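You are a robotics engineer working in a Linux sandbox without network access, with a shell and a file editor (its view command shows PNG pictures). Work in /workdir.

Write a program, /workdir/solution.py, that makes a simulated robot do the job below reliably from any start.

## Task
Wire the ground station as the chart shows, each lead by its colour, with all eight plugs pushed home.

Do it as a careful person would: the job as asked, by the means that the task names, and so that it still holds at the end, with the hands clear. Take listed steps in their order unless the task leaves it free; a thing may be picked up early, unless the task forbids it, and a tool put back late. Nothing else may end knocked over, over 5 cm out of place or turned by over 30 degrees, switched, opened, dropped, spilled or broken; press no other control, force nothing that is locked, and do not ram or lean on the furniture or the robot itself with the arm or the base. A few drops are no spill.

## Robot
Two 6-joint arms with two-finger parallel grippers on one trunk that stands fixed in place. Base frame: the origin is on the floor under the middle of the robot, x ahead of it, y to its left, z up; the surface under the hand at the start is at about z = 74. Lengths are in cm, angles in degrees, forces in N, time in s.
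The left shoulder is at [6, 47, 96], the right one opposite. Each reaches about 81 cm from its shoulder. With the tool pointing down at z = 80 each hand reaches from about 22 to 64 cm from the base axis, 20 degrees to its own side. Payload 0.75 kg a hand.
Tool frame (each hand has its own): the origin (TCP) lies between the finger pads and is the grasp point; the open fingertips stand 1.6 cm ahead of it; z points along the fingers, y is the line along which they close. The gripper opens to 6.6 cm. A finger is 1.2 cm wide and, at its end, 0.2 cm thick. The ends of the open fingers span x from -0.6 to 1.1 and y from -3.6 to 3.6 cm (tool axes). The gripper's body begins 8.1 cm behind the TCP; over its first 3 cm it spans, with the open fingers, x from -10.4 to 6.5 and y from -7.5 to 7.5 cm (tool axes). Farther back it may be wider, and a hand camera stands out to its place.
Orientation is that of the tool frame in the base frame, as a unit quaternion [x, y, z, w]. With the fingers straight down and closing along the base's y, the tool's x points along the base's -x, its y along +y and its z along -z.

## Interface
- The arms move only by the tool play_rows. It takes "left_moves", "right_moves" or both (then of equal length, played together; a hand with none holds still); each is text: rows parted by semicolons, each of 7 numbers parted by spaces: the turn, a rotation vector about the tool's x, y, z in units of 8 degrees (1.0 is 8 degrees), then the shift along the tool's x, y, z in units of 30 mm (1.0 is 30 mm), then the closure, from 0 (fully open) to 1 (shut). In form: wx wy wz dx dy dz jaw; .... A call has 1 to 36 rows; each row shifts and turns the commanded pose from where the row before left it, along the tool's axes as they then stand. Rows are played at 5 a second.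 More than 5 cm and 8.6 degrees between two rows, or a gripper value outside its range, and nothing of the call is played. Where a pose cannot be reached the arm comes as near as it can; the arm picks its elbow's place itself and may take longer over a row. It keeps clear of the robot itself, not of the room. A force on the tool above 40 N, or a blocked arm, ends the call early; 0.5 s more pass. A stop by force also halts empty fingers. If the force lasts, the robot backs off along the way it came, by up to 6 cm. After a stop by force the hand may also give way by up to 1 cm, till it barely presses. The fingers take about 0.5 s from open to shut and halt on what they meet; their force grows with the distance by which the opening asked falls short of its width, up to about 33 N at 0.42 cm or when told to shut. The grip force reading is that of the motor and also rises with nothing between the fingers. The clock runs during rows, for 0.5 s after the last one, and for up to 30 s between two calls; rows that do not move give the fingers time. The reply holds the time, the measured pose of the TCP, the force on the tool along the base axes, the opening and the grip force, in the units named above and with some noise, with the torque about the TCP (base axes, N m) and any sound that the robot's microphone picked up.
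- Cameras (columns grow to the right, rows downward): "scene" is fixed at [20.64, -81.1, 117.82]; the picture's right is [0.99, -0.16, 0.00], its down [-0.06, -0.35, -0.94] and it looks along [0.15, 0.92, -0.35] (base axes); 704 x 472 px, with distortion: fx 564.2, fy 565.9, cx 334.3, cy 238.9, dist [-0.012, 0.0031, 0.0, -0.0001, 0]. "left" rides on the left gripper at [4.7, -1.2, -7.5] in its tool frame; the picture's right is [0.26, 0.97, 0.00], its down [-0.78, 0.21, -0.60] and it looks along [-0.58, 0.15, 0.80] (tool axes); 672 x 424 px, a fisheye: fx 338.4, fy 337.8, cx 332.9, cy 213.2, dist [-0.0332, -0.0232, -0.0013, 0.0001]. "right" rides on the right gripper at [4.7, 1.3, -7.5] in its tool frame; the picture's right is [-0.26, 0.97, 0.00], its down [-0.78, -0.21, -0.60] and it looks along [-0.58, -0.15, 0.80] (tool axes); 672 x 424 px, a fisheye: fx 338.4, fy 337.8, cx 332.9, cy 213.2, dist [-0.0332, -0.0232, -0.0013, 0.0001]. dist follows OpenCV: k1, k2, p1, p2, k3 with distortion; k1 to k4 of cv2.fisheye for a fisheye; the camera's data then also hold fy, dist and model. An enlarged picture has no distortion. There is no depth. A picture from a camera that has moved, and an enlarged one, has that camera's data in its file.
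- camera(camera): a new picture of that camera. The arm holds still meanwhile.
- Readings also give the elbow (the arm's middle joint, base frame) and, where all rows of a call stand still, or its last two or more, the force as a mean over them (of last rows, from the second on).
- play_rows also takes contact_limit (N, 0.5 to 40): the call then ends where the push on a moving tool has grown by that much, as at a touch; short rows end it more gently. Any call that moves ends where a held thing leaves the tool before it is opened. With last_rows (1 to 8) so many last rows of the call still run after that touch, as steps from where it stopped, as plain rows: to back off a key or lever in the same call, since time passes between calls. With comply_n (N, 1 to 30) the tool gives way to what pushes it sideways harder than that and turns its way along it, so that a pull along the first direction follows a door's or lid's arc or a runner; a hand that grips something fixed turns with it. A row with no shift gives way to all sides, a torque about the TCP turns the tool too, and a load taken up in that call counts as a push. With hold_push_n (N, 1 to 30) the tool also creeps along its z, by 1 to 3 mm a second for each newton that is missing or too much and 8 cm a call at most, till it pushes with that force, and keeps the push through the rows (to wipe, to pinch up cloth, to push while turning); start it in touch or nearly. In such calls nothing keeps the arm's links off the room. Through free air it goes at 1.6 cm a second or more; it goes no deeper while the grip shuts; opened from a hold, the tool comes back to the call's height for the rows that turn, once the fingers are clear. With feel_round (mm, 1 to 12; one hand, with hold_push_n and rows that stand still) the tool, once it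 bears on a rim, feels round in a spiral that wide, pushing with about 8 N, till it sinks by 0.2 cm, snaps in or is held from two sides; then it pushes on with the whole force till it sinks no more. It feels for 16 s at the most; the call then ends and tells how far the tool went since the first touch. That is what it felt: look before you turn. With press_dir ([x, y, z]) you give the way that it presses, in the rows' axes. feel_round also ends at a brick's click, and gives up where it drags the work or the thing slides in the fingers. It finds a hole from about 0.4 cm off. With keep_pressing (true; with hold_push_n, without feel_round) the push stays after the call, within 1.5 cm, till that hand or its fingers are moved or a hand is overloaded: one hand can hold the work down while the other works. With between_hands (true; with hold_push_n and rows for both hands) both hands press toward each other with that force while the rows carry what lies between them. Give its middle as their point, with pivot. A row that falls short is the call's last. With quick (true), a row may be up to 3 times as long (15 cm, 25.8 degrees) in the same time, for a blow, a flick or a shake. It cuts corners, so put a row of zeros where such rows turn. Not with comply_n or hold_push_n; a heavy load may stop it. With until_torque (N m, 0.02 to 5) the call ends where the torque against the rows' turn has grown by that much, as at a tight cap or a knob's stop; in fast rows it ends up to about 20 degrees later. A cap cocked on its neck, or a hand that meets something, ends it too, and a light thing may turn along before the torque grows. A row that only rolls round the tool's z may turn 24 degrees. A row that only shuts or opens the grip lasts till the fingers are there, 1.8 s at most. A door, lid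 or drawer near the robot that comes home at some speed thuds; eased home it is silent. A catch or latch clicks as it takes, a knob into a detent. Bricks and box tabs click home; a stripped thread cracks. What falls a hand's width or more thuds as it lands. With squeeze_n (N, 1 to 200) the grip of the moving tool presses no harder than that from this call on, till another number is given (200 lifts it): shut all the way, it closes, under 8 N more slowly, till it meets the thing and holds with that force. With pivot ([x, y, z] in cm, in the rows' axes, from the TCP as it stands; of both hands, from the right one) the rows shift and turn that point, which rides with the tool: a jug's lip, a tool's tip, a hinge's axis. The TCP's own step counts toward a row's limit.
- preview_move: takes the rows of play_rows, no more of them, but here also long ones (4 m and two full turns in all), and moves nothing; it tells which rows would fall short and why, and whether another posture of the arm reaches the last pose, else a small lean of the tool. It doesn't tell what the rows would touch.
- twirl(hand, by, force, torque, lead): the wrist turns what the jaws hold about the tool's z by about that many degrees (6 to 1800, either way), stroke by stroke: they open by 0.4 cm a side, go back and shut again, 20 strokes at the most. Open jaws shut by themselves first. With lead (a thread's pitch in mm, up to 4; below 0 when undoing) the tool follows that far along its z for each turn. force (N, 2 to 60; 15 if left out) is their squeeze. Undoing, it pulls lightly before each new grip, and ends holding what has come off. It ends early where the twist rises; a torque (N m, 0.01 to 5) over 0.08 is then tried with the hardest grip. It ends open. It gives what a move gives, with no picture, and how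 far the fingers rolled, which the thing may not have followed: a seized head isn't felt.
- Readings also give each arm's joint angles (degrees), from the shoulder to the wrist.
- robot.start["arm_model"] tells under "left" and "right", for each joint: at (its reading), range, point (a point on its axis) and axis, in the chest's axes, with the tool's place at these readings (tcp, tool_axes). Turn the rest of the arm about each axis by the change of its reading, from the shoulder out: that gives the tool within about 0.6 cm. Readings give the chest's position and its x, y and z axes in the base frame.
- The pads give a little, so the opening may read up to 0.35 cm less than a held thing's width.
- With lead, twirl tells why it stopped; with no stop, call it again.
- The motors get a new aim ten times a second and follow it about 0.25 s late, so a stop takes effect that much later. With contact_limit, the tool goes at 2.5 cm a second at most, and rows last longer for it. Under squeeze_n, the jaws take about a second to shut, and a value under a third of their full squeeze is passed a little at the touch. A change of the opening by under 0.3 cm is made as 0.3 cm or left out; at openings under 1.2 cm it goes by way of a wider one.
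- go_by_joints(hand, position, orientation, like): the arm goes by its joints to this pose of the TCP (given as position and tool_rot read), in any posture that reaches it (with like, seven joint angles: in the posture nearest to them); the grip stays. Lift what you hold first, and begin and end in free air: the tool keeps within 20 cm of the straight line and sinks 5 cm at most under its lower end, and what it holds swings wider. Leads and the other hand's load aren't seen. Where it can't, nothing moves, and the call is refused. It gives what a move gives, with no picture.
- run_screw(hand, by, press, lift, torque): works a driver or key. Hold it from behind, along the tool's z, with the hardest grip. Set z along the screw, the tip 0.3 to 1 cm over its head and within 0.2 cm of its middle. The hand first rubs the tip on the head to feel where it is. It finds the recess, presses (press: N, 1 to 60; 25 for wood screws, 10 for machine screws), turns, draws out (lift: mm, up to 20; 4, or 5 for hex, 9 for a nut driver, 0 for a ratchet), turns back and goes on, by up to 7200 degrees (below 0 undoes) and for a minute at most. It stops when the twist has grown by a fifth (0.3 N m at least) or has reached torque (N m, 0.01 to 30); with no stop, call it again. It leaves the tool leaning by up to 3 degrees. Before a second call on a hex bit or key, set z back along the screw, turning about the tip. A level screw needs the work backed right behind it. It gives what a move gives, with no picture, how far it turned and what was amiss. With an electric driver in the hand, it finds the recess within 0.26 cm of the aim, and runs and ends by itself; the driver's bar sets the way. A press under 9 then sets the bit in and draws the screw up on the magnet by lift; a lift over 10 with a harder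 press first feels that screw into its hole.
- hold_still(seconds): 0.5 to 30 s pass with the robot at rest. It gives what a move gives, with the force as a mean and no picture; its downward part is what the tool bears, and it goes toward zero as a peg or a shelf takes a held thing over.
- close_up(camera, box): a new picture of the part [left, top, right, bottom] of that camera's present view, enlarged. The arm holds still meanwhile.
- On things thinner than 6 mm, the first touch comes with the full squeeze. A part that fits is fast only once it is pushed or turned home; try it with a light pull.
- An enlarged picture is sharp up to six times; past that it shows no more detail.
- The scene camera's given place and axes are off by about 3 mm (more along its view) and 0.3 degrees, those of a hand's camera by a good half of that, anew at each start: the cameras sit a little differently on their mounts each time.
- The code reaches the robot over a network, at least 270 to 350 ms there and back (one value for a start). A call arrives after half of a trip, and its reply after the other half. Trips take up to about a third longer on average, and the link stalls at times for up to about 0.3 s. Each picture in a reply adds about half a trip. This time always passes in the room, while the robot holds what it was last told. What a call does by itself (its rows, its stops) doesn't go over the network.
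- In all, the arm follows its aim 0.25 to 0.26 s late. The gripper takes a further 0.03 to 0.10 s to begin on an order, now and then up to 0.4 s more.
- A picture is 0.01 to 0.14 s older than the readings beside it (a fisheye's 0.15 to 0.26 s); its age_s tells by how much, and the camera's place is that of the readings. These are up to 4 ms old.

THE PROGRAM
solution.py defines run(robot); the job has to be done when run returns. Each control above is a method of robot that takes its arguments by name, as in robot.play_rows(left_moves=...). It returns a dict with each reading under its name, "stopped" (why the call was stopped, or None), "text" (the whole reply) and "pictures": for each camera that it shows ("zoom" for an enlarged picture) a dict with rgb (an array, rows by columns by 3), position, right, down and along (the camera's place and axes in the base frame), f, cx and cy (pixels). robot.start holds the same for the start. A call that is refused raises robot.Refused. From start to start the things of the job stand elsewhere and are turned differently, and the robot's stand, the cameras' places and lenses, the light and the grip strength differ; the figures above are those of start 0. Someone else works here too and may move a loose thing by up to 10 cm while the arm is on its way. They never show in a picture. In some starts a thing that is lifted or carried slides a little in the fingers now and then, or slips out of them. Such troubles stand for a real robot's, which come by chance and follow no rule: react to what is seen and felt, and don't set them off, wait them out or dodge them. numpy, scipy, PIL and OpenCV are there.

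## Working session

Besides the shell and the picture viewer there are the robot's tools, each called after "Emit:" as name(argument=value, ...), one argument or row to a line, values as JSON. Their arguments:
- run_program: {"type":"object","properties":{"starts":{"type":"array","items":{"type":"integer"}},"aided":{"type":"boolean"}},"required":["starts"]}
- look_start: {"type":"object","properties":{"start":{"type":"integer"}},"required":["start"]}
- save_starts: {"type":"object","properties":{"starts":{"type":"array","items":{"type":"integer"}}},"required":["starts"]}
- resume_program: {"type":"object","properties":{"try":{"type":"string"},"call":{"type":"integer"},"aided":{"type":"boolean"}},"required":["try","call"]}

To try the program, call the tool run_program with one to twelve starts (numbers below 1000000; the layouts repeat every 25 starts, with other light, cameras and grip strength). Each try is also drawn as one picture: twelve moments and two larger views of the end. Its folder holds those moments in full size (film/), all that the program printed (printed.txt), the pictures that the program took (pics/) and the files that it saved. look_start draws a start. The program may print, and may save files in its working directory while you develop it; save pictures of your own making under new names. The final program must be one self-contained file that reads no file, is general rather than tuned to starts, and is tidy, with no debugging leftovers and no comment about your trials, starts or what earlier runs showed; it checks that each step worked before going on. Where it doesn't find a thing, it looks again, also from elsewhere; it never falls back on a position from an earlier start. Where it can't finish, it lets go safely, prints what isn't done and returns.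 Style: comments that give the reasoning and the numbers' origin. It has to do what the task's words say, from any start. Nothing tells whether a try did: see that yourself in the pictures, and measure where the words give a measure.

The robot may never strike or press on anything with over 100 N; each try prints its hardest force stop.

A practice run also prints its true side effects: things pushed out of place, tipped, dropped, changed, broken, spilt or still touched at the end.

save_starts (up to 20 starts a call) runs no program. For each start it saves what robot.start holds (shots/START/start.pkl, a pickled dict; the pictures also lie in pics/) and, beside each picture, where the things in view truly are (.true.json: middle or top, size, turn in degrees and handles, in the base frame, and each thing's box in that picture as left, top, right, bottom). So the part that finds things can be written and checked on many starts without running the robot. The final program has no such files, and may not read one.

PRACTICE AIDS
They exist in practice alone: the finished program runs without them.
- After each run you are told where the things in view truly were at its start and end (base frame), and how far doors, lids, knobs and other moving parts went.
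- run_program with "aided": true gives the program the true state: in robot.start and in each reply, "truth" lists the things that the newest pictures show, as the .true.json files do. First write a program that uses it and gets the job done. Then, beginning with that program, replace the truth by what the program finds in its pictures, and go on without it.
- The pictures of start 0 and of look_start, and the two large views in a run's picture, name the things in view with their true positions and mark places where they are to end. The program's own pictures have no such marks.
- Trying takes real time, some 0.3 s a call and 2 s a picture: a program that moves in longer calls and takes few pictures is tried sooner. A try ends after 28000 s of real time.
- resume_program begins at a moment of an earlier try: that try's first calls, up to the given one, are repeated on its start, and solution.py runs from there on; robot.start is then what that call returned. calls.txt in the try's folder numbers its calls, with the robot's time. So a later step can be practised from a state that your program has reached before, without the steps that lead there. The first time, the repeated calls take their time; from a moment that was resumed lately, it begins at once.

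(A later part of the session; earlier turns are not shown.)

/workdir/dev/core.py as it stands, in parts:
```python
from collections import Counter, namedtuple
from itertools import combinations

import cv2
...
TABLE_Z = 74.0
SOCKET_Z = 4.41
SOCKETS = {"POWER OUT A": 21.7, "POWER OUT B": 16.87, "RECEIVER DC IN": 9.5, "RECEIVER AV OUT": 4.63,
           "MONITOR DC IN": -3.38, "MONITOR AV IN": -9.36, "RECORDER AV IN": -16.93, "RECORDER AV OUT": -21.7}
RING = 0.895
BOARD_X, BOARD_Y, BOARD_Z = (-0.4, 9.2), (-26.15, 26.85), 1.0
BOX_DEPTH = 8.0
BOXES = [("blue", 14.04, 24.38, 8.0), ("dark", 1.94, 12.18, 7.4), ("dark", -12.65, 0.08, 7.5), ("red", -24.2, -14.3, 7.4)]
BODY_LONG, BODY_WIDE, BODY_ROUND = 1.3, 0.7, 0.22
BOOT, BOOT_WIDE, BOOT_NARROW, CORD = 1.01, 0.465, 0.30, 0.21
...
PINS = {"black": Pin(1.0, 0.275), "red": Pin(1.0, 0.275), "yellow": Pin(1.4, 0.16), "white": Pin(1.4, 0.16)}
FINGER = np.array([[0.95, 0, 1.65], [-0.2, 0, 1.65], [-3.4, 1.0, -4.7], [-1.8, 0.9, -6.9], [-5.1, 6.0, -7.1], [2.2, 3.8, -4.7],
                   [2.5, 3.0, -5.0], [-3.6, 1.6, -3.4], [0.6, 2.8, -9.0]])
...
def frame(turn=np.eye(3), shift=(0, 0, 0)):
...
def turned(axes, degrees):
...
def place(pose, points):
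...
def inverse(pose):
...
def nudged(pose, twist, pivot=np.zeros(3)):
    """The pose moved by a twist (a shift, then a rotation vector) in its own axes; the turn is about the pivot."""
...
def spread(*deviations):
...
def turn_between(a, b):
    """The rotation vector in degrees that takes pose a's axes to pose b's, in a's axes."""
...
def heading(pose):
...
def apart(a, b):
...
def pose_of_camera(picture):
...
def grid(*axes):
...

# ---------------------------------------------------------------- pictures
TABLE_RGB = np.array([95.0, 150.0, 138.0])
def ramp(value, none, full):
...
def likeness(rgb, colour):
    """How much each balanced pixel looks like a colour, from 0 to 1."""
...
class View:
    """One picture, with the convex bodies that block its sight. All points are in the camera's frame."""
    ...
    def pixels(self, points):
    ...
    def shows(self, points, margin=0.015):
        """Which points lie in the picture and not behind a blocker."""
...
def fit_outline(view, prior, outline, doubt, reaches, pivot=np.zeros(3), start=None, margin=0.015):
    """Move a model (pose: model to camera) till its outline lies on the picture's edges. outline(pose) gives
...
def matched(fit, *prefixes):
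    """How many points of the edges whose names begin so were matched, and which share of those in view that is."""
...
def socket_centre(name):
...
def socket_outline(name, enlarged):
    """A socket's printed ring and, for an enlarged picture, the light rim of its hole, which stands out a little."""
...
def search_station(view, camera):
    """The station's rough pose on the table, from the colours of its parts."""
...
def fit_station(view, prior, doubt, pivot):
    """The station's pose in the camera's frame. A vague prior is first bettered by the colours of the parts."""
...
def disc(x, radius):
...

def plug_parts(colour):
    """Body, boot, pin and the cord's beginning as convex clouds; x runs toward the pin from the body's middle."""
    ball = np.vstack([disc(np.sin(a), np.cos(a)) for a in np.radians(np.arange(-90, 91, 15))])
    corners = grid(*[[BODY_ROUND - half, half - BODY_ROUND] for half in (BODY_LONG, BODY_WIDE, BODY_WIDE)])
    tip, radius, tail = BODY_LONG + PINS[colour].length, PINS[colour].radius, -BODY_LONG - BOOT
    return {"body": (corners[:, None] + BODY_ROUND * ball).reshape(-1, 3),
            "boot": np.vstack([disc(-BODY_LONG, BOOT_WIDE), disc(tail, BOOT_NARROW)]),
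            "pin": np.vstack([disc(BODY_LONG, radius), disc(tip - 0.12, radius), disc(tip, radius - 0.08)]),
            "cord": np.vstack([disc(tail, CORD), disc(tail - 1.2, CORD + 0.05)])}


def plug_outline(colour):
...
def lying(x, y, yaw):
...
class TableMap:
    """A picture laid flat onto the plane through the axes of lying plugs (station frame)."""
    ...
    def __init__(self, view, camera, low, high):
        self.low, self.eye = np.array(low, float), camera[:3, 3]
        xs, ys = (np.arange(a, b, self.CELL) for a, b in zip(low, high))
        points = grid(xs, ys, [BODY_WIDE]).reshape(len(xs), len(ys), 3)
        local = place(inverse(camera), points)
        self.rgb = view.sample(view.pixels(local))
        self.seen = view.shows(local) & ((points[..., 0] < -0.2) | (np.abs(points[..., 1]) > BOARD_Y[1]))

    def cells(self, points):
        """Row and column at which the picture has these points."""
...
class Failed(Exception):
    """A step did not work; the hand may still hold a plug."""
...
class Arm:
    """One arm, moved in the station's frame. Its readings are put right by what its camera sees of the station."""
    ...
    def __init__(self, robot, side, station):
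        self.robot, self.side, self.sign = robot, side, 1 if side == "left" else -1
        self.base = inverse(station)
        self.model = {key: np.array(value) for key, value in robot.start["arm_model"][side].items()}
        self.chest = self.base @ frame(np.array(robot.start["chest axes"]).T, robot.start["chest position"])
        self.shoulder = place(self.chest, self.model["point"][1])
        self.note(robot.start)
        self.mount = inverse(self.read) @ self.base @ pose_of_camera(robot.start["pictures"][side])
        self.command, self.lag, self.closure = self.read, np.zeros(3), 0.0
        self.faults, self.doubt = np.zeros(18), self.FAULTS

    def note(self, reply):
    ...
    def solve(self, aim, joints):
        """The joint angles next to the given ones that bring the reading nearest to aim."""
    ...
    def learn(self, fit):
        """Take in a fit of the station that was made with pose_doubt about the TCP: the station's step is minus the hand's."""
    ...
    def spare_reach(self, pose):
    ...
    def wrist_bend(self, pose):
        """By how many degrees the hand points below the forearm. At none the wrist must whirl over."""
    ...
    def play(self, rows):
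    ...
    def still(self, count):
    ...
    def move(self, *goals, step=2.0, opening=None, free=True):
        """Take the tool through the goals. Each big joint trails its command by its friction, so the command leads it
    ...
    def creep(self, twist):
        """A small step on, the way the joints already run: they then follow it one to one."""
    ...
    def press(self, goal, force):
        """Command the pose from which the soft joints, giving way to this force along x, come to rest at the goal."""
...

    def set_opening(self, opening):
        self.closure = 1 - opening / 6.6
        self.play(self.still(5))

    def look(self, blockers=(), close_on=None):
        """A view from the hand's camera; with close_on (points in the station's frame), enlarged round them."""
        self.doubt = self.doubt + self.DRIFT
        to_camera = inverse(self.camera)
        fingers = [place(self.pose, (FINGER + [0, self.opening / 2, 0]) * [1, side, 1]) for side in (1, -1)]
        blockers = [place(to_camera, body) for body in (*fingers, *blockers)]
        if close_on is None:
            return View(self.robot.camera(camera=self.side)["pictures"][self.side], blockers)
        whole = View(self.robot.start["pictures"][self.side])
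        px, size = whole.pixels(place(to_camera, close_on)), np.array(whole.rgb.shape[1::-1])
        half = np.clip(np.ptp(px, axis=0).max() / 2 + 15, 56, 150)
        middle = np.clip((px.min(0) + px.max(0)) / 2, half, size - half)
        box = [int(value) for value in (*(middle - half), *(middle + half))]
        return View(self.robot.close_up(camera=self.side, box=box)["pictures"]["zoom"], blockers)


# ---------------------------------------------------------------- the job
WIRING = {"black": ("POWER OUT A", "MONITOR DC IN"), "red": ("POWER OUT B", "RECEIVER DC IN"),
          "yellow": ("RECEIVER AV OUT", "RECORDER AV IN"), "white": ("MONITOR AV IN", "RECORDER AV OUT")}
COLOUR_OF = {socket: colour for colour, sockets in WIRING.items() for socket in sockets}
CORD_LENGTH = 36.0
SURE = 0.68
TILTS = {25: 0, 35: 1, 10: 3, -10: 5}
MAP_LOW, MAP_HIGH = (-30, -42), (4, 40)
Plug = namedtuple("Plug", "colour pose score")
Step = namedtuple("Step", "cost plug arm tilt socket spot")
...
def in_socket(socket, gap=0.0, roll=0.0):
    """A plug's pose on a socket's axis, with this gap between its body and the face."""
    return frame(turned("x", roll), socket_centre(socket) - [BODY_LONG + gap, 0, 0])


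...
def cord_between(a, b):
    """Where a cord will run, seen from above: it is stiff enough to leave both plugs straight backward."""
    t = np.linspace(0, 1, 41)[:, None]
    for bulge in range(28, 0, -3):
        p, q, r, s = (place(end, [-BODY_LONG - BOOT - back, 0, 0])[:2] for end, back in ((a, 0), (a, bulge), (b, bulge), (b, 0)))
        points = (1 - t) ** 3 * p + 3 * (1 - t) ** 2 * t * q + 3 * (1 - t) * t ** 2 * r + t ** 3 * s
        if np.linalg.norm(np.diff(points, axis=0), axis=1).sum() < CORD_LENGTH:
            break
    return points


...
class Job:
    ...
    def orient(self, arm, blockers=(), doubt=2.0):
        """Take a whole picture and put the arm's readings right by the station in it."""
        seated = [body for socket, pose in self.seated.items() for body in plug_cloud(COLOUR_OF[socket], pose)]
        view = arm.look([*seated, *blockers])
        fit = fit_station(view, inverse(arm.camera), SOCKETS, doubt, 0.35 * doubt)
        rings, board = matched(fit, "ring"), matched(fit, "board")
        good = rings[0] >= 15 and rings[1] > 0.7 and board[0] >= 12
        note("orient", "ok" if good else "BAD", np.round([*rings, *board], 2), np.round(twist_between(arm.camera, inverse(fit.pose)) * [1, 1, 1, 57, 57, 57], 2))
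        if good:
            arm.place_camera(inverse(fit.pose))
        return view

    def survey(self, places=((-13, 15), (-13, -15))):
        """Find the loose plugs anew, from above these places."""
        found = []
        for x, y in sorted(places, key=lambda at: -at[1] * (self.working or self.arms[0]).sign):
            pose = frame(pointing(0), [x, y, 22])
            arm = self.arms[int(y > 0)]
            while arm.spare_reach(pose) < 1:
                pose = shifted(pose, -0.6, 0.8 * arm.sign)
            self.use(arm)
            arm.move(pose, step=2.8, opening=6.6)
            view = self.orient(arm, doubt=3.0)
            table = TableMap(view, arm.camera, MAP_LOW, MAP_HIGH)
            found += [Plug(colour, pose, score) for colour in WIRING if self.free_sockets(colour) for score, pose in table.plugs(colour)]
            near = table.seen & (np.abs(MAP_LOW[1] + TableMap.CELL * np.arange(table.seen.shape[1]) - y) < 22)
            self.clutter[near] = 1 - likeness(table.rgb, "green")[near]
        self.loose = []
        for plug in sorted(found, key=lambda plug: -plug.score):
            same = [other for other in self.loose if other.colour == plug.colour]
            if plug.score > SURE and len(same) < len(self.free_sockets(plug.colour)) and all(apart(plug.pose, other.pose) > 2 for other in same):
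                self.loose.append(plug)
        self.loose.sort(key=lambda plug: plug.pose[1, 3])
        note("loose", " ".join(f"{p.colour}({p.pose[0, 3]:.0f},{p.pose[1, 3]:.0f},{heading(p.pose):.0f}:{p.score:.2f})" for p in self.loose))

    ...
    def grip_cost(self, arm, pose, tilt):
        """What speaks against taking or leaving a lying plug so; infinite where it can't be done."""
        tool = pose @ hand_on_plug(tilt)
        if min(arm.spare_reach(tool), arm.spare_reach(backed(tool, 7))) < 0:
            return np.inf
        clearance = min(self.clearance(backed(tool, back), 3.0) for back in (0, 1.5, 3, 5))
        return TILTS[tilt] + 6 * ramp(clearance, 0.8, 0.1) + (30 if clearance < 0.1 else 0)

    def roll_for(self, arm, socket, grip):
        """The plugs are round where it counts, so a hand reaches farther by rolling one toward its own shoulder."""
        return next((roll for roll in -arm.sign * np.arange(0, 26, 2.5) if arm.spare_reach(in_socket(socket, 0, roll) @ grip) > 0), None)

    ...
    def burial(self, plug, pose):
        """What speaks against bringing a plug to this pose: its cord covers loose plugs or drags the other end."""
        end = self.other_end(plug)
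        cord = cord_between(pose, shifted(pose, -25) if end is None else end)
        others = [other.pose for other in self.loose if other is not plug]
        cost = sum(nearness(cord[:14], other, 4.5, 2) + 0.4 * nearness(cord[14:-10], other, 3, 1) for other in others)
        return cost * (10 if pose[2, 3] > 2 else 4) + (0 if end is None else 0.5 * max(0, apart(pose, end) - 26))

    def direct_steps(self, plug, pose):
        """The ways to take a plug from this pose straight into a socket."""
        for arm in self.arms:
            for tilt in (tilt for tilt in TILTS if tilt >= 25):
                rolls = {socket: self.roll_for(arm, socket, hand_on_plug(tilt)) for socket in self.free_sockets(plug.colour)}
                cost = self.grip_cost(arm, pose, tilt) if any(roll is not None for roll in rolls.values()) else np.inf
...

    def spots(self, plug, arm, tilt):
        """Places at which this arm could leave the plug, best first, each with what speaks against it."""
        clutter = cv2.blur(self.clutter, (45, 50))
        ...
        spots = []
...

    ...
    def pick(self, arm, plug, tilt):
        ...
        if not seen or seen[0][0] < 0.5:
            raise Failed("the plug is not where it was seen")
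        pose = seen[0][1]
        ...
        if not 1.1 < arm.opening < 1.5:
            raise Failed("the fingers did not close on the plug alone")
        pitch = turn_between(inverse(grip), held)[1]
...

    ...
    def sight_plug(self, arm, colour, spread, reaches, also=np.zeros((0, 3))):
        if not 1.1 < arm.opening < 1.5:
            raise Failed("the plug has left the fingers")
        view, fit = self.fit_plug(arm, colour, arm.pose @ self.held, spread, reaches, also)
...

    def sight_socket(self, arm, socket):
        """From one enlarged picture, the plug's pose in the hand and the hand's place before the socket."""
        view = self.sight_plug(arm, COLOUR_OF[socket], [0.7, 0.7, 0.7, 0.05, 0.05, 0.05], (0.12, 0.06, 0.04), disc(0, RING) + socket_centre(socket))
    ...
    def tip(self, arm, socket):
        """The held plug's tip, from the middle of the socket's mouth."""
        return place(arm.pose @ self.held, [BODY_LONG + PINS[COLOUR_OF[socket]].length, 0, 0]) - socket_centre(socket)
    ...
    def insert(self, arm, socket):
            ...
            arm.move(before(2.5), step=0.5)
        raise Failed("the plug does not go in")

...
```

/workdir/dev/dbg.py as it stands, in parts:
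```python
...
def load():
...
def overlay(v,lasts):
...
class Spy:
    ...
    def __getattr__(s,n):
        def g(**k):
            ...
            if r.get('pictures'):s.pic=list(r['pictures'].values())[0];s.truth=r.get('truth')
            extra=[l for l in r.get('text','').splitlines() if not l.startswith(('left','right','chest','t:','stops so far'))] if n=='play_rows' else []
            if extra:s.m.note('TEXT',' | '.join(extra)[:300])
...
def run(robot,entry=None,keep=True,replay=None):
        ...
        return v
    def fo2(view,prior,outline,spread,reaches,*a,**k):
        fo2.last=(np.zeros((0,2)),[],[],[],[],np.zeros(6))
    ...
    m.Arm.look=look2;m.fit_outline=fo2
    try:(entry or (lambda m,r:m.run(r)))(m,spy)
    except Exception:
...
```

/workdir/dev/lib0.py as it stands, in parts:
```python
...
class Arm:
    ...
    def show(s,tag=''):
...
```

```bash
cd /workdir && python - <<'E'
s=open('dev/part1.py').read()
def rep(a,b):
    global s
    assert s.count(a)==1,a
    s=s.replace(a,b)
a=s.index('    def set_opening')
s=s[:a]+'''    def set_opening(self, opening):
        self.closure = 1 - opening / 6.6
        self.play(self.still(5))

    def unwind(self):
        """Where the wrist has whirled over, take the arm back to the posture that it began in."""
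        if abs(self.joints[4]) > 100:
            home = self.robot.start
            self.note(self.robot.go_by_joints(hand=self.side, position=list(home[f"{self.side}_position"]),
                                              orientation=list(home[f"{self.side}_tool_rot"]), like=list(home[f"{self.side}_joint angles"])))
            self.command, self.lag = self.read, np.zeros(3)

    def fingers(self, opening):
        """Both fingers as convex bodies in the camera's frame."""
        return [place(inverse(self.mount), (FINGER + [0, opening / 2, 0]) * [1, side, 1]) for side in (1, -1)]

    def look(self, blockers=(), close_on=None):
        """A view from the hand's camera; with close_on (points in the station's frame), enlarged round them."""
        self.doubt = self.doubt + self.DRIFT
        to_camera = inverse(self.camera)
        blockers = self.fingers(self.opening) + [place(to_camera, body) for body in blockers]
        if close_on is None:
            return View(self.robot.camera(camera=self.side)["pictures"][self.side], blockers)
        px, size = self.lens.pixels(place(to_camera, close_on)), np.array(self.lens.rgb.shape[1::-1])
        half = np.clip(np.ptp(px, axis=0).max() / 2 + 15, 56, 150)
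        middle = np.clip((px.min(0) + px.max(0)) / 2, half, size - half)
        box = [int(value) for value in (*(middle - half), *(middle + half))]
        return View(self.robot.close_up(camera=self.side, box=box)["pictures"]["zoom"], blockers)
'''
rep('''        self.command, self.lag, self.closure = self.read, np.zeros(3), 0.0
''','''        self.lens = View(robot.start["pictures"][side], self.fingers(6.6))
        self.command, self.lag, self.closure = self.read, np.zeros(3), 0.0
''')
rep('''        self.seen = view.shows(local) & ((points[..., 0] < -0.2) | (np.abs(points[..., 1]) > BOARD_Y[1]))
''','''        self.seen = view.shows(local) & ((points[..., 0] < -0.2) | (np.abs(points[..., 1]) > BOARD_Y[1]))
        self.seen &= np.linalg.norm(local, axis=-1) < 2.2 * self.eye[2]
''')
open('dev/part1.py','w').write(s)
E
cat > dev/part2.py <<'E'


# ---------------------------------------------------------------- the job
WIRING = {"black": ("POWER OUT A", "MONITOR DC IN"), "red": ("POWER OUT B", "RECEIVER DC IN"),
          "yellow": ("RECEIVER AV OUT", "RECORDER AV IN"), "white": ("MONITOR AV IN", "RECORDER AV OUT")}
COLOUR_OF = {socket: colour for colour, sockets in WIRING.items() for socket in sockets}
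CORD_LENGTH = 36.0
SURE = 0.68
HOME_GAP = 0.18
Grip = namedtuple("Grip", "tilt along cost")
PLUGGING_GRIPS = [Grip(25, -0.1, 0), Grip(15, -0.55, 0.5), Grip(35, -0.1, 1)]
GRIPS = PLUGGING_GRIPS + [Grip(0, 0.3, 2), Grip(-25, 0.6, 4)]
MAP_LOW, MAP_HIGH = (-30, -44), (4, 44)
PLACES = grid(np.arange(-26, -1, 2), np.arange(-40, 41, 2), [BODY_WIDE])
Plug = namedtuple("Plug", "colour pose score")
Step = namedtuple("Step", "cost plug arm grip socket spot")


def shifted(pose, x=0.0, y=0.0, z=0.0):
    return frame(pose[:3, :3], pose[:3, 3] + [x, y, z])


def backed(pose, distance):
    return pose @ frame(shift=[0, 0, -distance])


def pointing(tilt):
    return turned("y", 180 - tilt)


@cache
def hand_on_plug(grip):
    """The tool's pose in the frame of a lying plug, with the fingertips on the table beside its body."""
    return frame(pointing(grip.tilt), [grip.along, 0, -BODY_WIDE - (FINGER[:2] @ pointing(grip.tilt).T)[:, 2].min()])


def in_socket(socket, gap=0.0, roll=0.0):
    """A plug's pose on a socket's axis, with this gap between its body and the face."""
    return frame(turned("x", roll), socket_centre(socket) - [BODY_LONG + gap, 0, 0])


def plug_cloud(colour, pose):
    return [place(pose, cloud[::3]) for cloud in plug_parts(colour).values()]


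@cache
def gripper_cloud(opening):
    finger = np.vstack([np.linspace(a, b, 8) for a, b in combinations(FINGER, 2)]) + [0, opening / 2, 0]
    return np.vstack([finger, finger * [1, -1, 1], grid(np.linspace(-10.4, 6.5, 10), np.linspace(-7.5, 7.5, 9), [-8.1])])


def cord_between(a, b):
    """Where a cord will run, seen from above: it is stiff enough to leave both plugs straight backward."""
    t = np.linspace(0, 1, 41)[:, None]
    for bulge in range(28, 0, -3):
        p, q, r, s = (place(end, [-BODY_LONG - BOOT - back, 0, 0])[:2] for end, back in ((a, 0), (a, bulge), (b, bulge), (b, 0)))
        points = (1 - t) ** 3 * p + 3 * (1 - t) ** 2 * t * q + 3 * (1 - t) * t ** 2 * r + t ** 3 * s
        if np.linalg.norm(np.diff(points, axis=0), axis=1).sum() < CORD_LENGTH:
            break
    return points


def nearness(points, pose, none, full):
    return ramp(np.linalg.norm(points - pose[:2, 3], axis=1).min(), none, full)


def in_sight(view, camera, places):
    """At which of these places a plug would be wholly in view, and near enough to be made out."""
    local = place(inverse(camera), places[:, None] + grid([-2.5, 0, 2], [-1.5, 1.5], [0]))
    return view.shows(local).all(1) & (np.linalg.norm(local[:, 0], axis=1) < min(44, 2 * camera[2, 3]))


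class Job:
    def __init__(self, robot):
        self.robot = robot
        station = self.find_station()
        self.arms = [Arm(robot, side, station) for side in ("right", "left")]
        self.working, self.held = None, None
        self.loose, self.seated = [], {}
        self.hints, self.duds, self.failures = [], [], Counter()
        self.clutter = np.zeros(np.round(np.subtract(MAP_HIGH, MAP_LOW) / TableMap.CELL).astype(int), np.float32)
        poses = [frame(pointing(0), at) for at in grid([-24, -19, -14, -10], np.arange(-30, 31, 6), [24])]
        self.lookouts = [(arm, pose, in_sight(arm.lens, pose @ arm.mount, PLACES))
                         for arm in self.arms for pose in poses if arm.spare_reach(pose) > 0 and arm.wrist_bend(pose) > 10]

    # ------------------------------------------------------------ looking
    def find_station(self):
        picture = self.robot.start["pictures"]["scene"]
        view, camera = View(picture), pose_of_camera(picture)
        prior = inverse(camera) @ search_station(view, camera)
        station = camera @ fit_station(view, prior, spread(2, 2, 0.4, 0.4, 0.4, 0.4), inverse(prior)[:3, 3]).pose
        return frame(turned("z", heading(station)), [*station[:2, 3], TABLE_Z])

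    def park(self, arm):
        arm.move(arm.base @ frame(pointing(0), [30, 36 * arm.sign, TABLE_Z + 26]), step=2.8)

    def use(self, arm):
        if arm is not self.working:
            self.park(self.arms[self.arms[0] is arm])
            self.working = arm

    def free_sockets(self, colour):
        return [socket for socket in WIRING[colour] if socket not in self.seated]

    def orient(self, arm, blockers=()):
        """Take a whole picture and put the arm's readings right by the station in it."""
        seated = [body for socket, pose in self.seated.items() for body in plug_cloud(COLOUR_OF[socket], pose)]
        view = arm.look([*seated, *blockers])
        fit = fit_station(view, inverse(arm.camera), arm.pose_doubt, arm.pose[:3, 3])
        rings, board = matched(fit, "ring"), matched(fit, "board")
        surprise = fit.step @ np.linalg.solve(arm.pose_doubt, fit.step)
        good = rings[0] >= 12 and rings[1] > 0.6 and board[0] >= 12 and surprise < 25
        note("orient", "ok" if good else "BAD", np.round([*rings, *board], 2), fit.step, round(surprise, 1), "sd", np.sqrt(np.diag(fit.doubt)))
        if good:
            arm.learn(fit)
        return view

    def spot_plugs(self, arm):
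        """Bring the list of loose plugs up to date with what the hand sees of the table."""
        view = self.orient(arm)
        table = TableMap(view, arm.camera, MAP_LOW, MAP_HIGH)
        self.clutter[table.seen] = 1 - likeness(table.rgb, "green")[table.seen]
        plugs = []
        for colour in filter(self.free_sockets, WIRING):
            known = [plug for plug in self.loose if plug.colour == colour]
            found = [Plug(colour, pose, score + 0.2 * any(plug.score > SURE and apart(plug.pose, pose) < 1.5 for plug in known)
                          - 0.15 * sum(apart(dud, pose) < 1.5 for dud in self.duds)) for score, pose in table.plugs(colour)]
            # One that this view doesn't show is still where it was, unless a better one has turned up.
            unseen = [plug._replace(score=min(plug.score, SURE + 0.01)) for plug in known
                      if not in_sight(view, arm.camera, plug.pose[None, :3, 3])[0]]
            kept = []
            for plug in sorted(found + unseen, key=lambda plug: -plug.score):
                if plug.score > 0.45 and all(apart(plug.pose, other.pose) > 2 for other in kept):
                    kept.append(plug)
            plugs += kept[:len(self.free_sockets(colour))]
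        self.loose = sorted(plugs, key=lambda plug: plug.pose[1, 3])
        note("loose", " ".join(f"{p.colour}({p.pose[0, 3]:.0f},{p.pose[1, 3]:.0f},{heading(p.pose):.0f}:{p.score:.2f})" for p in self.loose))

    def search(self, views):
        """Look over the table till no plug is missing, each time from where most is to be gained."""
        chance = 0.1 + np.exp(-0.5 * ((PLACES[:, 0] + 8) / 5) ** 2) * (np.abs(PLACES[:, 1]) < 31)
        for hint in self.hints:
            chance += 15 * np.exp(-0.5 * (np.linalg.norm(PLACES - hint[:3, 3], axis=1) / 3) ** 2)
        for _ in range(views):
            if sum(plug.score > SURE for plug in self.loose) + len(self.seated) == len(SOCKETS):
                self.hints = []
                break
            arm, pose, covered = max(self.lookouts, key=lambda at: chance[at[2]].sum() * (1.3 if at[0] is self.working else 1))
            chance[covered] *= 0.1
            self.use(arm)
            arm.move(pose, step=2.8, opening=6.6)
            self.spot_plugs(arm)

    def fit_plug(self, view, colour, prior, doubt, starts=np.zeros((1, 6)), reaches=(0.3, 0.2, 0.15, 0.1, 0.07, 0.05, 0.04)):
        """The best of the fits from several beginnings."""
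        fits = [(fit_outline(view, prior, plug_outline(colour), doubt, reaches, start=start, margin=None), fit_outline.last) for start in starts]
        fit, last = max(fits, key=lambda fit: matched(fit[0])[0] - 2 * fit[0].step @ np.linalg.solve(doubt, fit[0].step))
        SHOW(view, last)
        note("plug", list(fit.shares.values()), fit.step)
        return fit

    def gap_at(self, arm, socket):
        """How far the plug stands off this socket's face; None where no plug shows there."""
        colour, pose = COLOUR_OF[socket], self.seated[socket]
        view = arm.look(close_on=np.vstack(plug_cloud(colour, pose)[:2]))
        starts = np.eye(6)[0] * np.array([[0], [-0.35], [-0.7]])
        fit = self.fit_plug(view, colour, inverse(arm.camera) @ pose, spread(0.5, 0.05, 0.05, 5, 2, 2), starts)
        note("gap", socket, round(-fit.step[0], 2), round(matched(fit, "body", "boot")[1], 2))
        return -fit.step[0] if matched(fit, "body", "boot")[1] > 0.3 else None

    # ------------------------------------------------------------ planning
    def clearance(self, points):
        """How far these points stay from the station and the plugs in it."""
        boxes = [([BOARD_X[0], BOARD_Y[0], -9], [BOARD_X[1], BOARD_Y[1], BOARD_Z]), ([4, BOARD_Y[0], 0], [30, BOARD_Y[1], 11])]
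        boxes += [([0, low, 0], [BOX_DEPTH, high, top]) for _, low, high, top in BOXES]
        boxes += [(socket_centre(socket) - [4.5, 0.8, 0.8], socket_centre(socket) + 0.8) for socket in self.seated]
        low, high = np.array(boxes).transpose(1, 0, 2)[:, :, None]
        points = points[(points[:, 0] > -6) & (points[:, 2] < 13)]
        return np.linalg.norm(points - np.clip(points, low, high), axis=-1).min(initial=1.0)

    def posture_cost(self, arm, *tools):
        if min(arm.spare_reach(tool) for tool in tools) < 0:
            return np.inf
        bend = min(arm.wrist_bend(tool) for tool in tools)
        return 4 * ramp(bend, 16, 6) + (40 if bend < 5 else 0)

    def grip_cost(self, arm, pose, grip):
        """What speaks against taking or leaving a lying plug so; infinite where it can't be done."""
        tool = pose @ hand_on_plug(grip)
        cost = grip.cost + self.posture_cost(arm, tool, backed(tool, 7))
        if cost < np.inf:
            clearance = self.clearance(np.vstack([place(backed(tool, back), gripper_cloud(3.0)) for back in (0, 2, 4)]))
            cost += 6 * ramp(clearance, 0.8, 0.1) + (30 if clearance < 0.1 else 0)
        return cost

    def roll_for(self, arm, socket, tool_on_plug):
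        """The plugs are round where it counts, so a hand reaches farther by rolling one toward its own shoulder.
        Gives the least roll that will do, and what speaks against it."""
        for roll in -arm.sign * np.arange(0, 26, 2.5):
            cost = self.posture_cost(arm, *(in_socket(socket, gap, roll) @ tool_on_plug for gap in (0, 4)))
            if cost < np.inf:
                break
        return roll, cost + abs(roll) / 8

    def other_end(self, plug):
        ends = [other.pose for other in self.loose if other.colour == plug.colour and other is not plug]
        return next(iter(ends + [self.seated[socket] for socket in WIRING[plug.colour] if socket in self.seated]), None)

    def burial(self, plug, pose):
        """What speaks against bringing a plug to this pose: its cord covers loose plugs or drags the other end."""
        end = self.other_end(plug)
        cord = cord_between(pose, shifted(pose, -25) if end is None else end)
        others = [other.pose for other in self.loose if other is not plug]
        cost = sum(nearness(cord[:14], other, 4.5, 2) + 0.4 * nearness(cord[14:-10], other, 3, 1) for other in others)
        return cost * (10 if pose[2, 3] > 2 else 4) + (0 if end is None else 0.5 * max(0, apart(pose, end) - 26))

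    @cache
    def socket_cost(self, arm, grip, socket):
        return self.roll_for(arm, socket, hand_on_plug(grip))[1]

    def direct_steps(self, plug, pose):
        """The ways to take a plug from this pose straight into a socket."""
        for arm, grip in product(self.arms, PLUGGING_GRIPS):
            sockets = [socket for socket in self.free_sockets(plug.colour) if self.socket_cost(arm, grip, socket) < np.inf]
            cost = self.grip_cost(arm, pose, grip) if sockets else np.inf
            for socket in sockets if cost < np.inf else ():
                yield Step(cost + self.socket_cost(arm, grip, socket) + 2 * self.failures[socket, arm, grip], plug, arm, grip, socket, None)

    def spots(self, plug, arm, grip):
        """Places at which this arm could leave the plug, best first, each with what speaks against it."""
        clutter = cv2.blur(self.clutter, (45, 50))
        others = np.array([other.pose[:2, 3] for other in self.loose if other is not plug] + [[99, 99]])
        targets = np.array([SOCKETS[socket] for socket in self.free_sockets(plug.colour)])
        spots = []
        for x, y, yaw in grid(np.arange(-19, -7, 2), np.arange(-30, 28, 1.5), [0] if grip.tilt >= 0 else [-80, 80]):
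            spot = lying(x, y, yaw)
            cost = 20 * clutter[tuple(((spot[:2, 3] - MAP_LOW) / TableMap.CELL).astype(int))] + 12 * nearness(others, spot, 6, 2)
            cost += self.posture_cost(arm, spot @ hand_on_plug(grip)) + 0.1 * np.abs(y - targets).min()
            if cost < np.inf and apart(spot, plug.pose) > 4:
                spots.append((cost, spot))
        return sorted(spots, key=lambda spot: spot[0])

    def relay_steps(self, plug):
        """Ways to lay a plug down elsewhere, from where it can go straight into a socket."""
        for arm in self.arms:
            cost, grip = min((self.grip_cost(arm, plug.pose, grip) + 2 * self.failures[plug.colour, arm, grip], grip) for grip in GRIPS)
            count = 0
            for spot_cost, spot in self.spots(plug, arm, grip) if cost < np.inf else ():
                onward = min((step.cost for step in self.direct_steps(plug, spot)), default=np.inf)
                if onward < np.inf and count < 25:
                    count += 1
                    yield Step(cost + spot_cost + onward + self.burial(plug, spot) + self.grip_cost(arm, spot, grip), plug, arm, grip, None, spot)

    def choose(self):
        steps = []
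        for plug in self.loose:
            ways, end = list(self.direct_steps(plug, plug.pose)), self.other_end(plug)
            doubt = 60 * (plug.score < SURE)
            for step in ways:
                cost = step.cost + doubt + self.burial(plug, in_socket(step.socket))
                if len(self.free_sockets(plug.colour)) == 1:
                    cost -= 2
                elif end is not None:
                    other = sum(SOCKETS[socket] for socket in WIRING[plug.colour]) - SOCKETS[step.socket]
                    cost += 3 * ((plug.pose[1, 3] - end[1, 3]) * (SOCKETS[step.socket] - other) < 0)
                steps.append(step._replace(cost=cost))
            if min((step.cost for step in ways), default=np.inf) > 8:
                steps += [step._replace(cost=step.cost + doubt - 3) for step in self.relay_steps(plug)]
        steps.sort(key=lambda step: step.cost)
        note("steps", [(round(float(s.cost), 1), s.plug.colour, round(s.plug.pose[1, 3]), s.arm.side[0], s.grip.tilt, s.socket or s.spot[:2, 3].tolist()) for s in steps[:3]])
        return steps[0] if steps else None

    # ------------------------------------------------------------ handling
    def holding(self, arm):
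        return self.held is not None and 1.1 < arm.opening < 1.5

    def grasp(self, arm, colour, pose, grip):
        """Close the fingers on a plug, lying or in a socket, that is within a few mm of this pose."""
        hand = hand_on_plug(grip) @ frame(shift=[0, -arm.middle, 0])
        arm.move(backed(pose @ hand, 3), step=1.2, opening=3.0)
        view = arm.look(close_on=np.vstack(plug_cloud(colour, pose)[:3]))
        fit = self.fit_plug(view, colour, inverse(arm.camera) @ pose, spread(0.4, 0.4, 0.15, 5, 3, 4), reaches=(0.5, 0.3, 0.2, 0.1, 0.06))
        seen = arm.camera @ fit.pose if matched(fit, "body", "boot")[1] > 0.35 else pose
        pose = frame(turned("z", heading(seen) - heading(pose)) @ pose[:3, :3], seen[:3, 3])
        arm.move(backed(pose @ hand, 1), shifted(pose @ hand, z=-0.15), step=0.6, free=False)
        held = inverse(arm.pose) @ seen
        note("down", np.round(arm.force, 1), np.round((inverse(pose @ hand) @ arm.pose)[:3, 3], 2))
        arm.set_opening(0)
        note("width", arm.opening)
        # The pads leave the plug only its place in their plane, and its pitch.
        self.held = frame(pointing(grip.tilt).T @ turned("y", turn_between(inverse(hand), held)[1]), [held[0, 3], arm.middle, held[2, 3]])
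        if not self.holding(arm):
            self.duds.append(pose)
            raise Failed("the fingers did not close on the plug alone")

    def pick(self, arm, plug, grip):
        self.use(arm)
        arm.move(backed(plug.pose @ hand_on_plug(grip), 7), step=2.5, opening=4.0)
        self.spot_plugs(arm)
        same = [other for other in self.loose if other.colour == plug.colour and apart(other.pose, plug.pose) < 2
                and abs(heading(inverse(other.pose) @ plug.pose)) < 25]
        if not same:
            self.hints.append(plug.pose)
            raise Failed("the plug is not where it was seen")
        # Its other end will be pulled about, too.
        self.hints = [other.pose for other in self.loose if other.colour == plug.colour and other is not same[0]]
        self.loose = [other for other in self.loose if other.colour != plug.colour]
        self.grasp(arm, plug.colour, same[0].pose, grip)
        arm.move(shifted(arm.pose, z=1.5), shifted(arm.pose, x=min(0, -9 - plug.pose[0, 3]), z=6.5), step=1.2)

    def lay_down(self, arm, spot):
        tool = spot @ inverse(self.held)
        tool = shifted(tool, z=max(0, -place(tool, FINGER[:2])[:, 2].min()))
        arm.move(shifted(tool, z=6.5), step=1.5)
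        arm.move(shifted(tool, z=1), shifted(tool, z=0.05), step=0.8, free=False)
        self.hints.append(spot)
        self.let_go(arm)
        self.withdraw(arm)

    def let_go(self, arm):
        self.held = None
        arm.set_opening(max(2.4, arm.opening))
        arm.move(backed(arm.pose, 3.5), step=1.0)

    def withdraw(self, arm):
        arm.move(shifted(backed(arm.pose, 3), x=-1, z=3), step=1.5)

    def sight(self, arm, socket):
        """From one enlarged picture, the plug's pose in the hand and the hand's place before the socket."""
        colour = COLOUR_OF[socket]
        if not self.holding(arm):
            raise Failed("the plug has left the fingers")
        prior = inverse(arm.mount) @ self.held
        view = arm.look(close_on=np.vstack([*plug_cloud(colour, arm.pose @ self.held)[:3], disc(0, RING) + socket_centre(socket)]))
        # It may have slid or swivelled between the pads.
        fit = self.fit_plug(view, colour, prior, spread(0.4, 0.2, 0.4, 1, 6, 1.5), grid([0, -0.4, 0.4], [0], [0, -0.3, 0.3], [0], [0], [0]))
        if matched(fit, "body", "boot")[1] < 0.4:
            fit = self.fit_plug(view, colour, prior, spread(0.7, 0.2, 0.5, 1, 15, 1.5), grid([0, -0.7, 0.7], [0], [0, -0.5, 0.5], [0], [0, -15, 15], [0]))
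        if matched(fit, "body", "boot")[1] > 0.3:
            self.held = arm.mount @ fit.pose
            arm.middle = self.held[1, 3]
        view.blockers += plug_cloud(colour, inverse(arm.mount) @ self.held)
        edges = socket_outline(socket, True)
        mouth = fit_outline(view, inverse(arm.camera), lambda _: edges, arm.pose_doubt, (0.3, 0.2, 0.12, 0.06, 0.06), arm.pose[:3, 3], margin=0.006)
        SHOW(view, fit_outline.last)
        surprise = mouth.step @ np.linalg.solve(arm.pose_doubt, mouth.step)
        good = matched(mouth)[0] >= 8 and matched(mouth)[1] > 0.6 and surprise < 40
        note("mouth", "ok" if good else "BAD", list(mouth.shares.values()), mouth.step, round(surprise, 1))
        if good:
            arm.learn(mouth)

    def tip(self, arm, socket):
        """The held plug's tip, from the middle of the socket's mouth."""
        return place(arm.pose @ self.held, [BODY_LONG + PINS[COLOUR_OF[socket]].length, 0, 0]) - socket_centre(socket)

    def tool_at(self, socket, tip, roll, trim=(0, 0, 0)):
        """The tool's pose that puts the held plug's tip there."""
        pin = PINS[COLOUR_OF[socket]].length
        return shifted(nudged(in_socket(socket, pin, roll), [0, 0, 0, *trim], np.array([BODY_LONG + pin, 0, 0])), *tip) @ inverse(self.held)

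    def enter(self, arm, socket, roll):
        """Creep up to the mouth; tells whether the tip came to it squarely."""
        for _ in range(8):
            tip = self.tip(arm, socket)
            note("creep", tip, np.round(arm.force, 1))
            if tip[0] > -0.12:
                return np.linalg.norm(tip[1:]) < 0.13
            arm.creep(np.array([0.2, *np.clip(-0.8 * tip[1:], -0.12, 0.12), 0, 0, 0]))
        return False

    def push(self, arm, socket, roll):
        """Push along the socket's axis, ever harder; tells whether the plug snapped home."""
        trim, home = np.zeros(3), False
        for force in range(2, 31, 2):
            tip = self.tip(arm, socket)
            arm.press(self.tool_at(socket, tip if tip[0] > 0.3 else [max(tip[0], 0.1), 0, 0], roll, trim), force)
            tip, turn = self.tip(arm, socket), turn_between(in_socket(socket, 0, roll), arm.pose @ self.held)
            trim = np.clip(trim - 0.5 * turn, -1.5, 1.5)
            note("push", force, tip, np.round(arm.force, 1), np.round(turn, 1))
            home = "snap" in arm.reply["text"]
            on_rim = force >= 6 and tip[0] < 0.2
            if home or on_rim or np.abs(tip[1:]).max() > 0.4 or np.linalg.norm(arm.force) > 35:
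                break
        arm.press(arm.pose, 0)
        return home

    def pull_out(self, arm, socket):
        for force in range(0, -25, -3):
            if self.tip(arm, socket)[0] > 0.25:
                arm.press(arm.pose, force)
        arm.move(shifted(arm.pose, x=-2.5), step=0.5)

    def insert(self, arm, socket):
        roll = self.roll_for(arm, socket, inverse(self.held))[0]
        arm.move(self.tool_at(socket, [-5, 0, 3], roll), self.tool_at(socket, [-3.5, 0, 0], roll), self.tool_at(socket, [-2, 0, 0], roll), step=1.5)
        self.orient(arm, plug_cloud(COLOUR_OF[socket], arm.pose @ self.held))
        self.sight(arm, socket)
        for _ in range(4):
            arm.move(self.tool_at(socket, [-2.3, 0, 0], roll), self.tool_at(socket, [-0.8, 0, 0], roll), step=0.4)
            self.sight(arm, socket)
            turn = turn_between(in_socket(socket, 0, roll), arm.pose @ self.held)
            if np.abs(turn[1:]).max() > 1.5 or not self.enter(arm, socket, roll):
                note("AGAIN", turn)
                continue
            if self.push(arm, socket, roll):
                self.seated[socket] = in_socket(socket, 0, roll)
                self.let_go(arm)
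                self.gap_at(arm, socket)
                return self.withdraw(arm)
            note("RETRY")
            self.pull_out(arm, socket)
        raise Failed("the plug does not go in")

    def recover(self, step):
        """Leave whatever is in the hand on the table, and get the hand clear."""
        arm = step.arm
        for attempt in range(4):
            try:
                if self.holding(arm) and attempt < 2:
                    if step.socket and self.tip(arm, step.socket)[0] > -1:
                        self.pull_out(arm, step.socket)
                    arm.move(shifted(arm.pose, x=min(0, -8 - arm.pose[0, 3])), step=0.8)
                    spots = self.spots(step.plug, arm, step.grip)
                    self.lay_down(arm, min(spots, key=lambda spot: spot[0] + 0.3 * apart(spot[1], arm.pose))[1])
                elif arm.pose[2, 3] < 12:
                    self.hints.append(shifted(arm.pose, z=BODY_WIDE - arm.pose[2, 3]))
                    self.let_go(arm)
                    self.withdraw(arm)
                return
            except Failed as reason:
                note("FAILED AGAIN", reason)

    def run(self):
        for _ in range(24):
            self.search(5)
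            if len(self.seated) == len(SOCKETS):
                break
            step = self.choose()
            if step is None:
                note("NO STEP")
                break
            note("=====", step.plug.colour, step.arm.side, step.grip.tilt, step.socket or step.spot[:2, 3])
            try:
                self.pick(step.arm, step.plug, step.grip)
                if step.socket:
                    self.insert(step.arm, step.socket)
                else:
                    self.lay_down(step.arm, step.spot)
            except Failed as reason:
                note("FAILED", reason)
                self.failures[step.socket or step.plug.colour, step.arm, step.grip] += 1
                self.recover(step)
            step.arm.unwind()
        for arm in self.arms:
            self.park(arm)
        note("END", len(self.seated))


def run(robot):
    Job(robot).run()
E
python - <<'E'
s=open('/workdir/dev/part1.py').read()
s=s.replace("from itertools import combinations\n","from functools import cache\nfrom itertools import combinations, product\n")
s=s.replace("        self.faults, self.doubt = np.zeros(18), self.FAULTS\n","        self.faults, self.doubt, self.middle = np.zeros(18), self.FAULTS, 0.0\n")
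s=s.replace("def plug_parts(colour):","@cache\ndef plug_parts(colour):")
open('/workdir/dev/part1.py','w').write(s)
s=open('/workdir/dev/dbg.py').read()
a=s.index("    def fo2(");b=s.index("    try:(entry")
s=s[:a]+'''    def show(view,last):
        if hasattr(view,'n'):
            view.lasts.append(last);cv2.imwrite(f'ov/{view.n:03d}.jpg',overlay(view,view.lasts))
    m.SHOW=show
    def fo2(view,prior,outline,spread,reaches,*a,**k):
        fo2.last=(np.zeros((0,2)),[],[],[],[],np.zeros(6))
        r=fo(view,prior,outline,spread,reaches,*a,**k)
        caller=sys._getframe(1).f_code.co_name
        if caller=='fit_station':show(view,fo2.last)
        if caller in('fit_station','sight') and hasattr(view,'rec'):
            view.rec['fits'].append(dict(prior=prior,pose=r.pose,shares=r.shares,doubt=spread,step=r.step,reaches=reaches,caller=caller));pickle.dump(view.rec,open(f'raw/{view.n:03d}.pkl','wb'))
        return r
    fp=m.Job.fit_plug
    def fp2(job,view,colour,prior,doubt,*a,**k):
        r=fp(job,view,colour,prior,doubt,*a,**k)
        if hasattr(view,'rec'):
            view.rec['fits'].append(dict(prior=prior,pose=r.pose,shares=r.shares,doubt=doubt,step=r.step,colour=colour,caller='plug '+sys._getframe(1).f_code.co_name));pickle.dump(view.rec,open(f'raw/{view.n:03d}.pkl','wb'))
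        return r
    m.Job.fit_plug=fp2
    m.Arm.look=look2;m.fit_outline=fo2
'''+s[b:]
s=s.replace("if n=='play_rows' else []","if n in('play_rows','go_by_joints') else []")
open('/workdir/dev/dbg.py','w').write(s)
E
cat dev/part1.py dev/part2.py > dev/core.py
cat > solution.py <<'E'
import sys; sys.path.insert(0,'/workdir/dev')
import dbg
def run(robot): dbg.run(robot)
E
cat > dev/fake.py <<'E'
"""dry run: perfect arm, stale pictures; catches plain errors"""
import sys;sys.path.insert(0,'/workdir/dev')
import dbg,pickle,numpy as np,time,json
m=dbg.load();m.note=print;m.SHOW=lambda *a:None
class R:Refused=Exception
old=pickle.load(open('/workdir/dev/stations.pkl','rb'))
for n in range(25):
    r=R();r.start=pickle.load(open(f'/workdir/shots/{n}/start.pkl','rb'));t=time.time();job=m.Job(r)
    st=m.inverse(job.arms[0].base)
    print(n,st[:2,3],round(m.heading(st),1),len(job.lookouts),round(time.time()-t,1),' '.join(''.join(a.side[0]+':'+','.join('%.0f'%job.socket_cost(a,g,s) for g in m.PLUGGING_GRIPS) for a in job.arms if job.socket_cost(a,m.PLUGGING_GRIPS[2],s)<99) for s in m.SOCKETS))
E
python dev/fake.py | awk 'NR<=2||NR==7||NR==8||NR==9||NR==10||NR==14'
```

```text
0 [50.48 -5.95] 0.1 44 0.5 l:0,0,0 l:0,0,0 r:2,2,1l:0,0,0 r:0,0,0l:1,1,0 r:0,0,0l:inf,inf,3 r:0,0,0 r:0,0,3 r:0,0,44
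1 [46.12  0.48] 0.3 46 0.5 l:0,0,3 l:0,0,1 r:3,inf,2l:0,0,0 r:1,2,0l:0,0,0 r:0,0,0l:0,1,0 r:0,0,0l:2,3,2 r:0,0,1 r:0,0,3
6 [55.43 -0.19] 0.1 39 0.4 l:0,0,1 l:0,0,0 l:0,0,0 r:inf,inf,2l:0,1,0 r:0,1,0l:3,inf,2 r:0,0,0 r:0,0,0 r:0,0,1
7 [ 55.57 -15.73] -0.2 38 0.4 l:0,1,0 r:2,3,1l:1,2,0 r:0,0,0 r:0,0,0 r:0,0,0 r:0,0,2 r:0,0,44 r:0,0,44
8 [46.34 -5.  ] -0.1 45 0.5 l:0,0,1 r:inf,inf,3l:0,0,0 r:1,1,0l:0,0,0 r:0,0,0l:0,0,0 r:0,0,0l:2,3,2 r:0,0,0 r:0,0,3 r:0,0,44
9 [ 49.93 -14.94] 0.2 44 0.4 r:2,3,2l:0,0,0 r:1,2,0l:0,0,0 r:0,0,0l:2,3,1 r:0,0,0 r:0,0,1 r:0,0,4 r:1,0,44 r:2,0,44
13 [ 50.44 -10.16] -0.4 42 0.4 l:0,0,0 r:3,inf,2l:0,0,0 r:0,1,0l:0,1,0 r:0,0,0l:2,3,2 r:0,0,0 r:0,0,1 r:0,0,44 r:1,0,44
```

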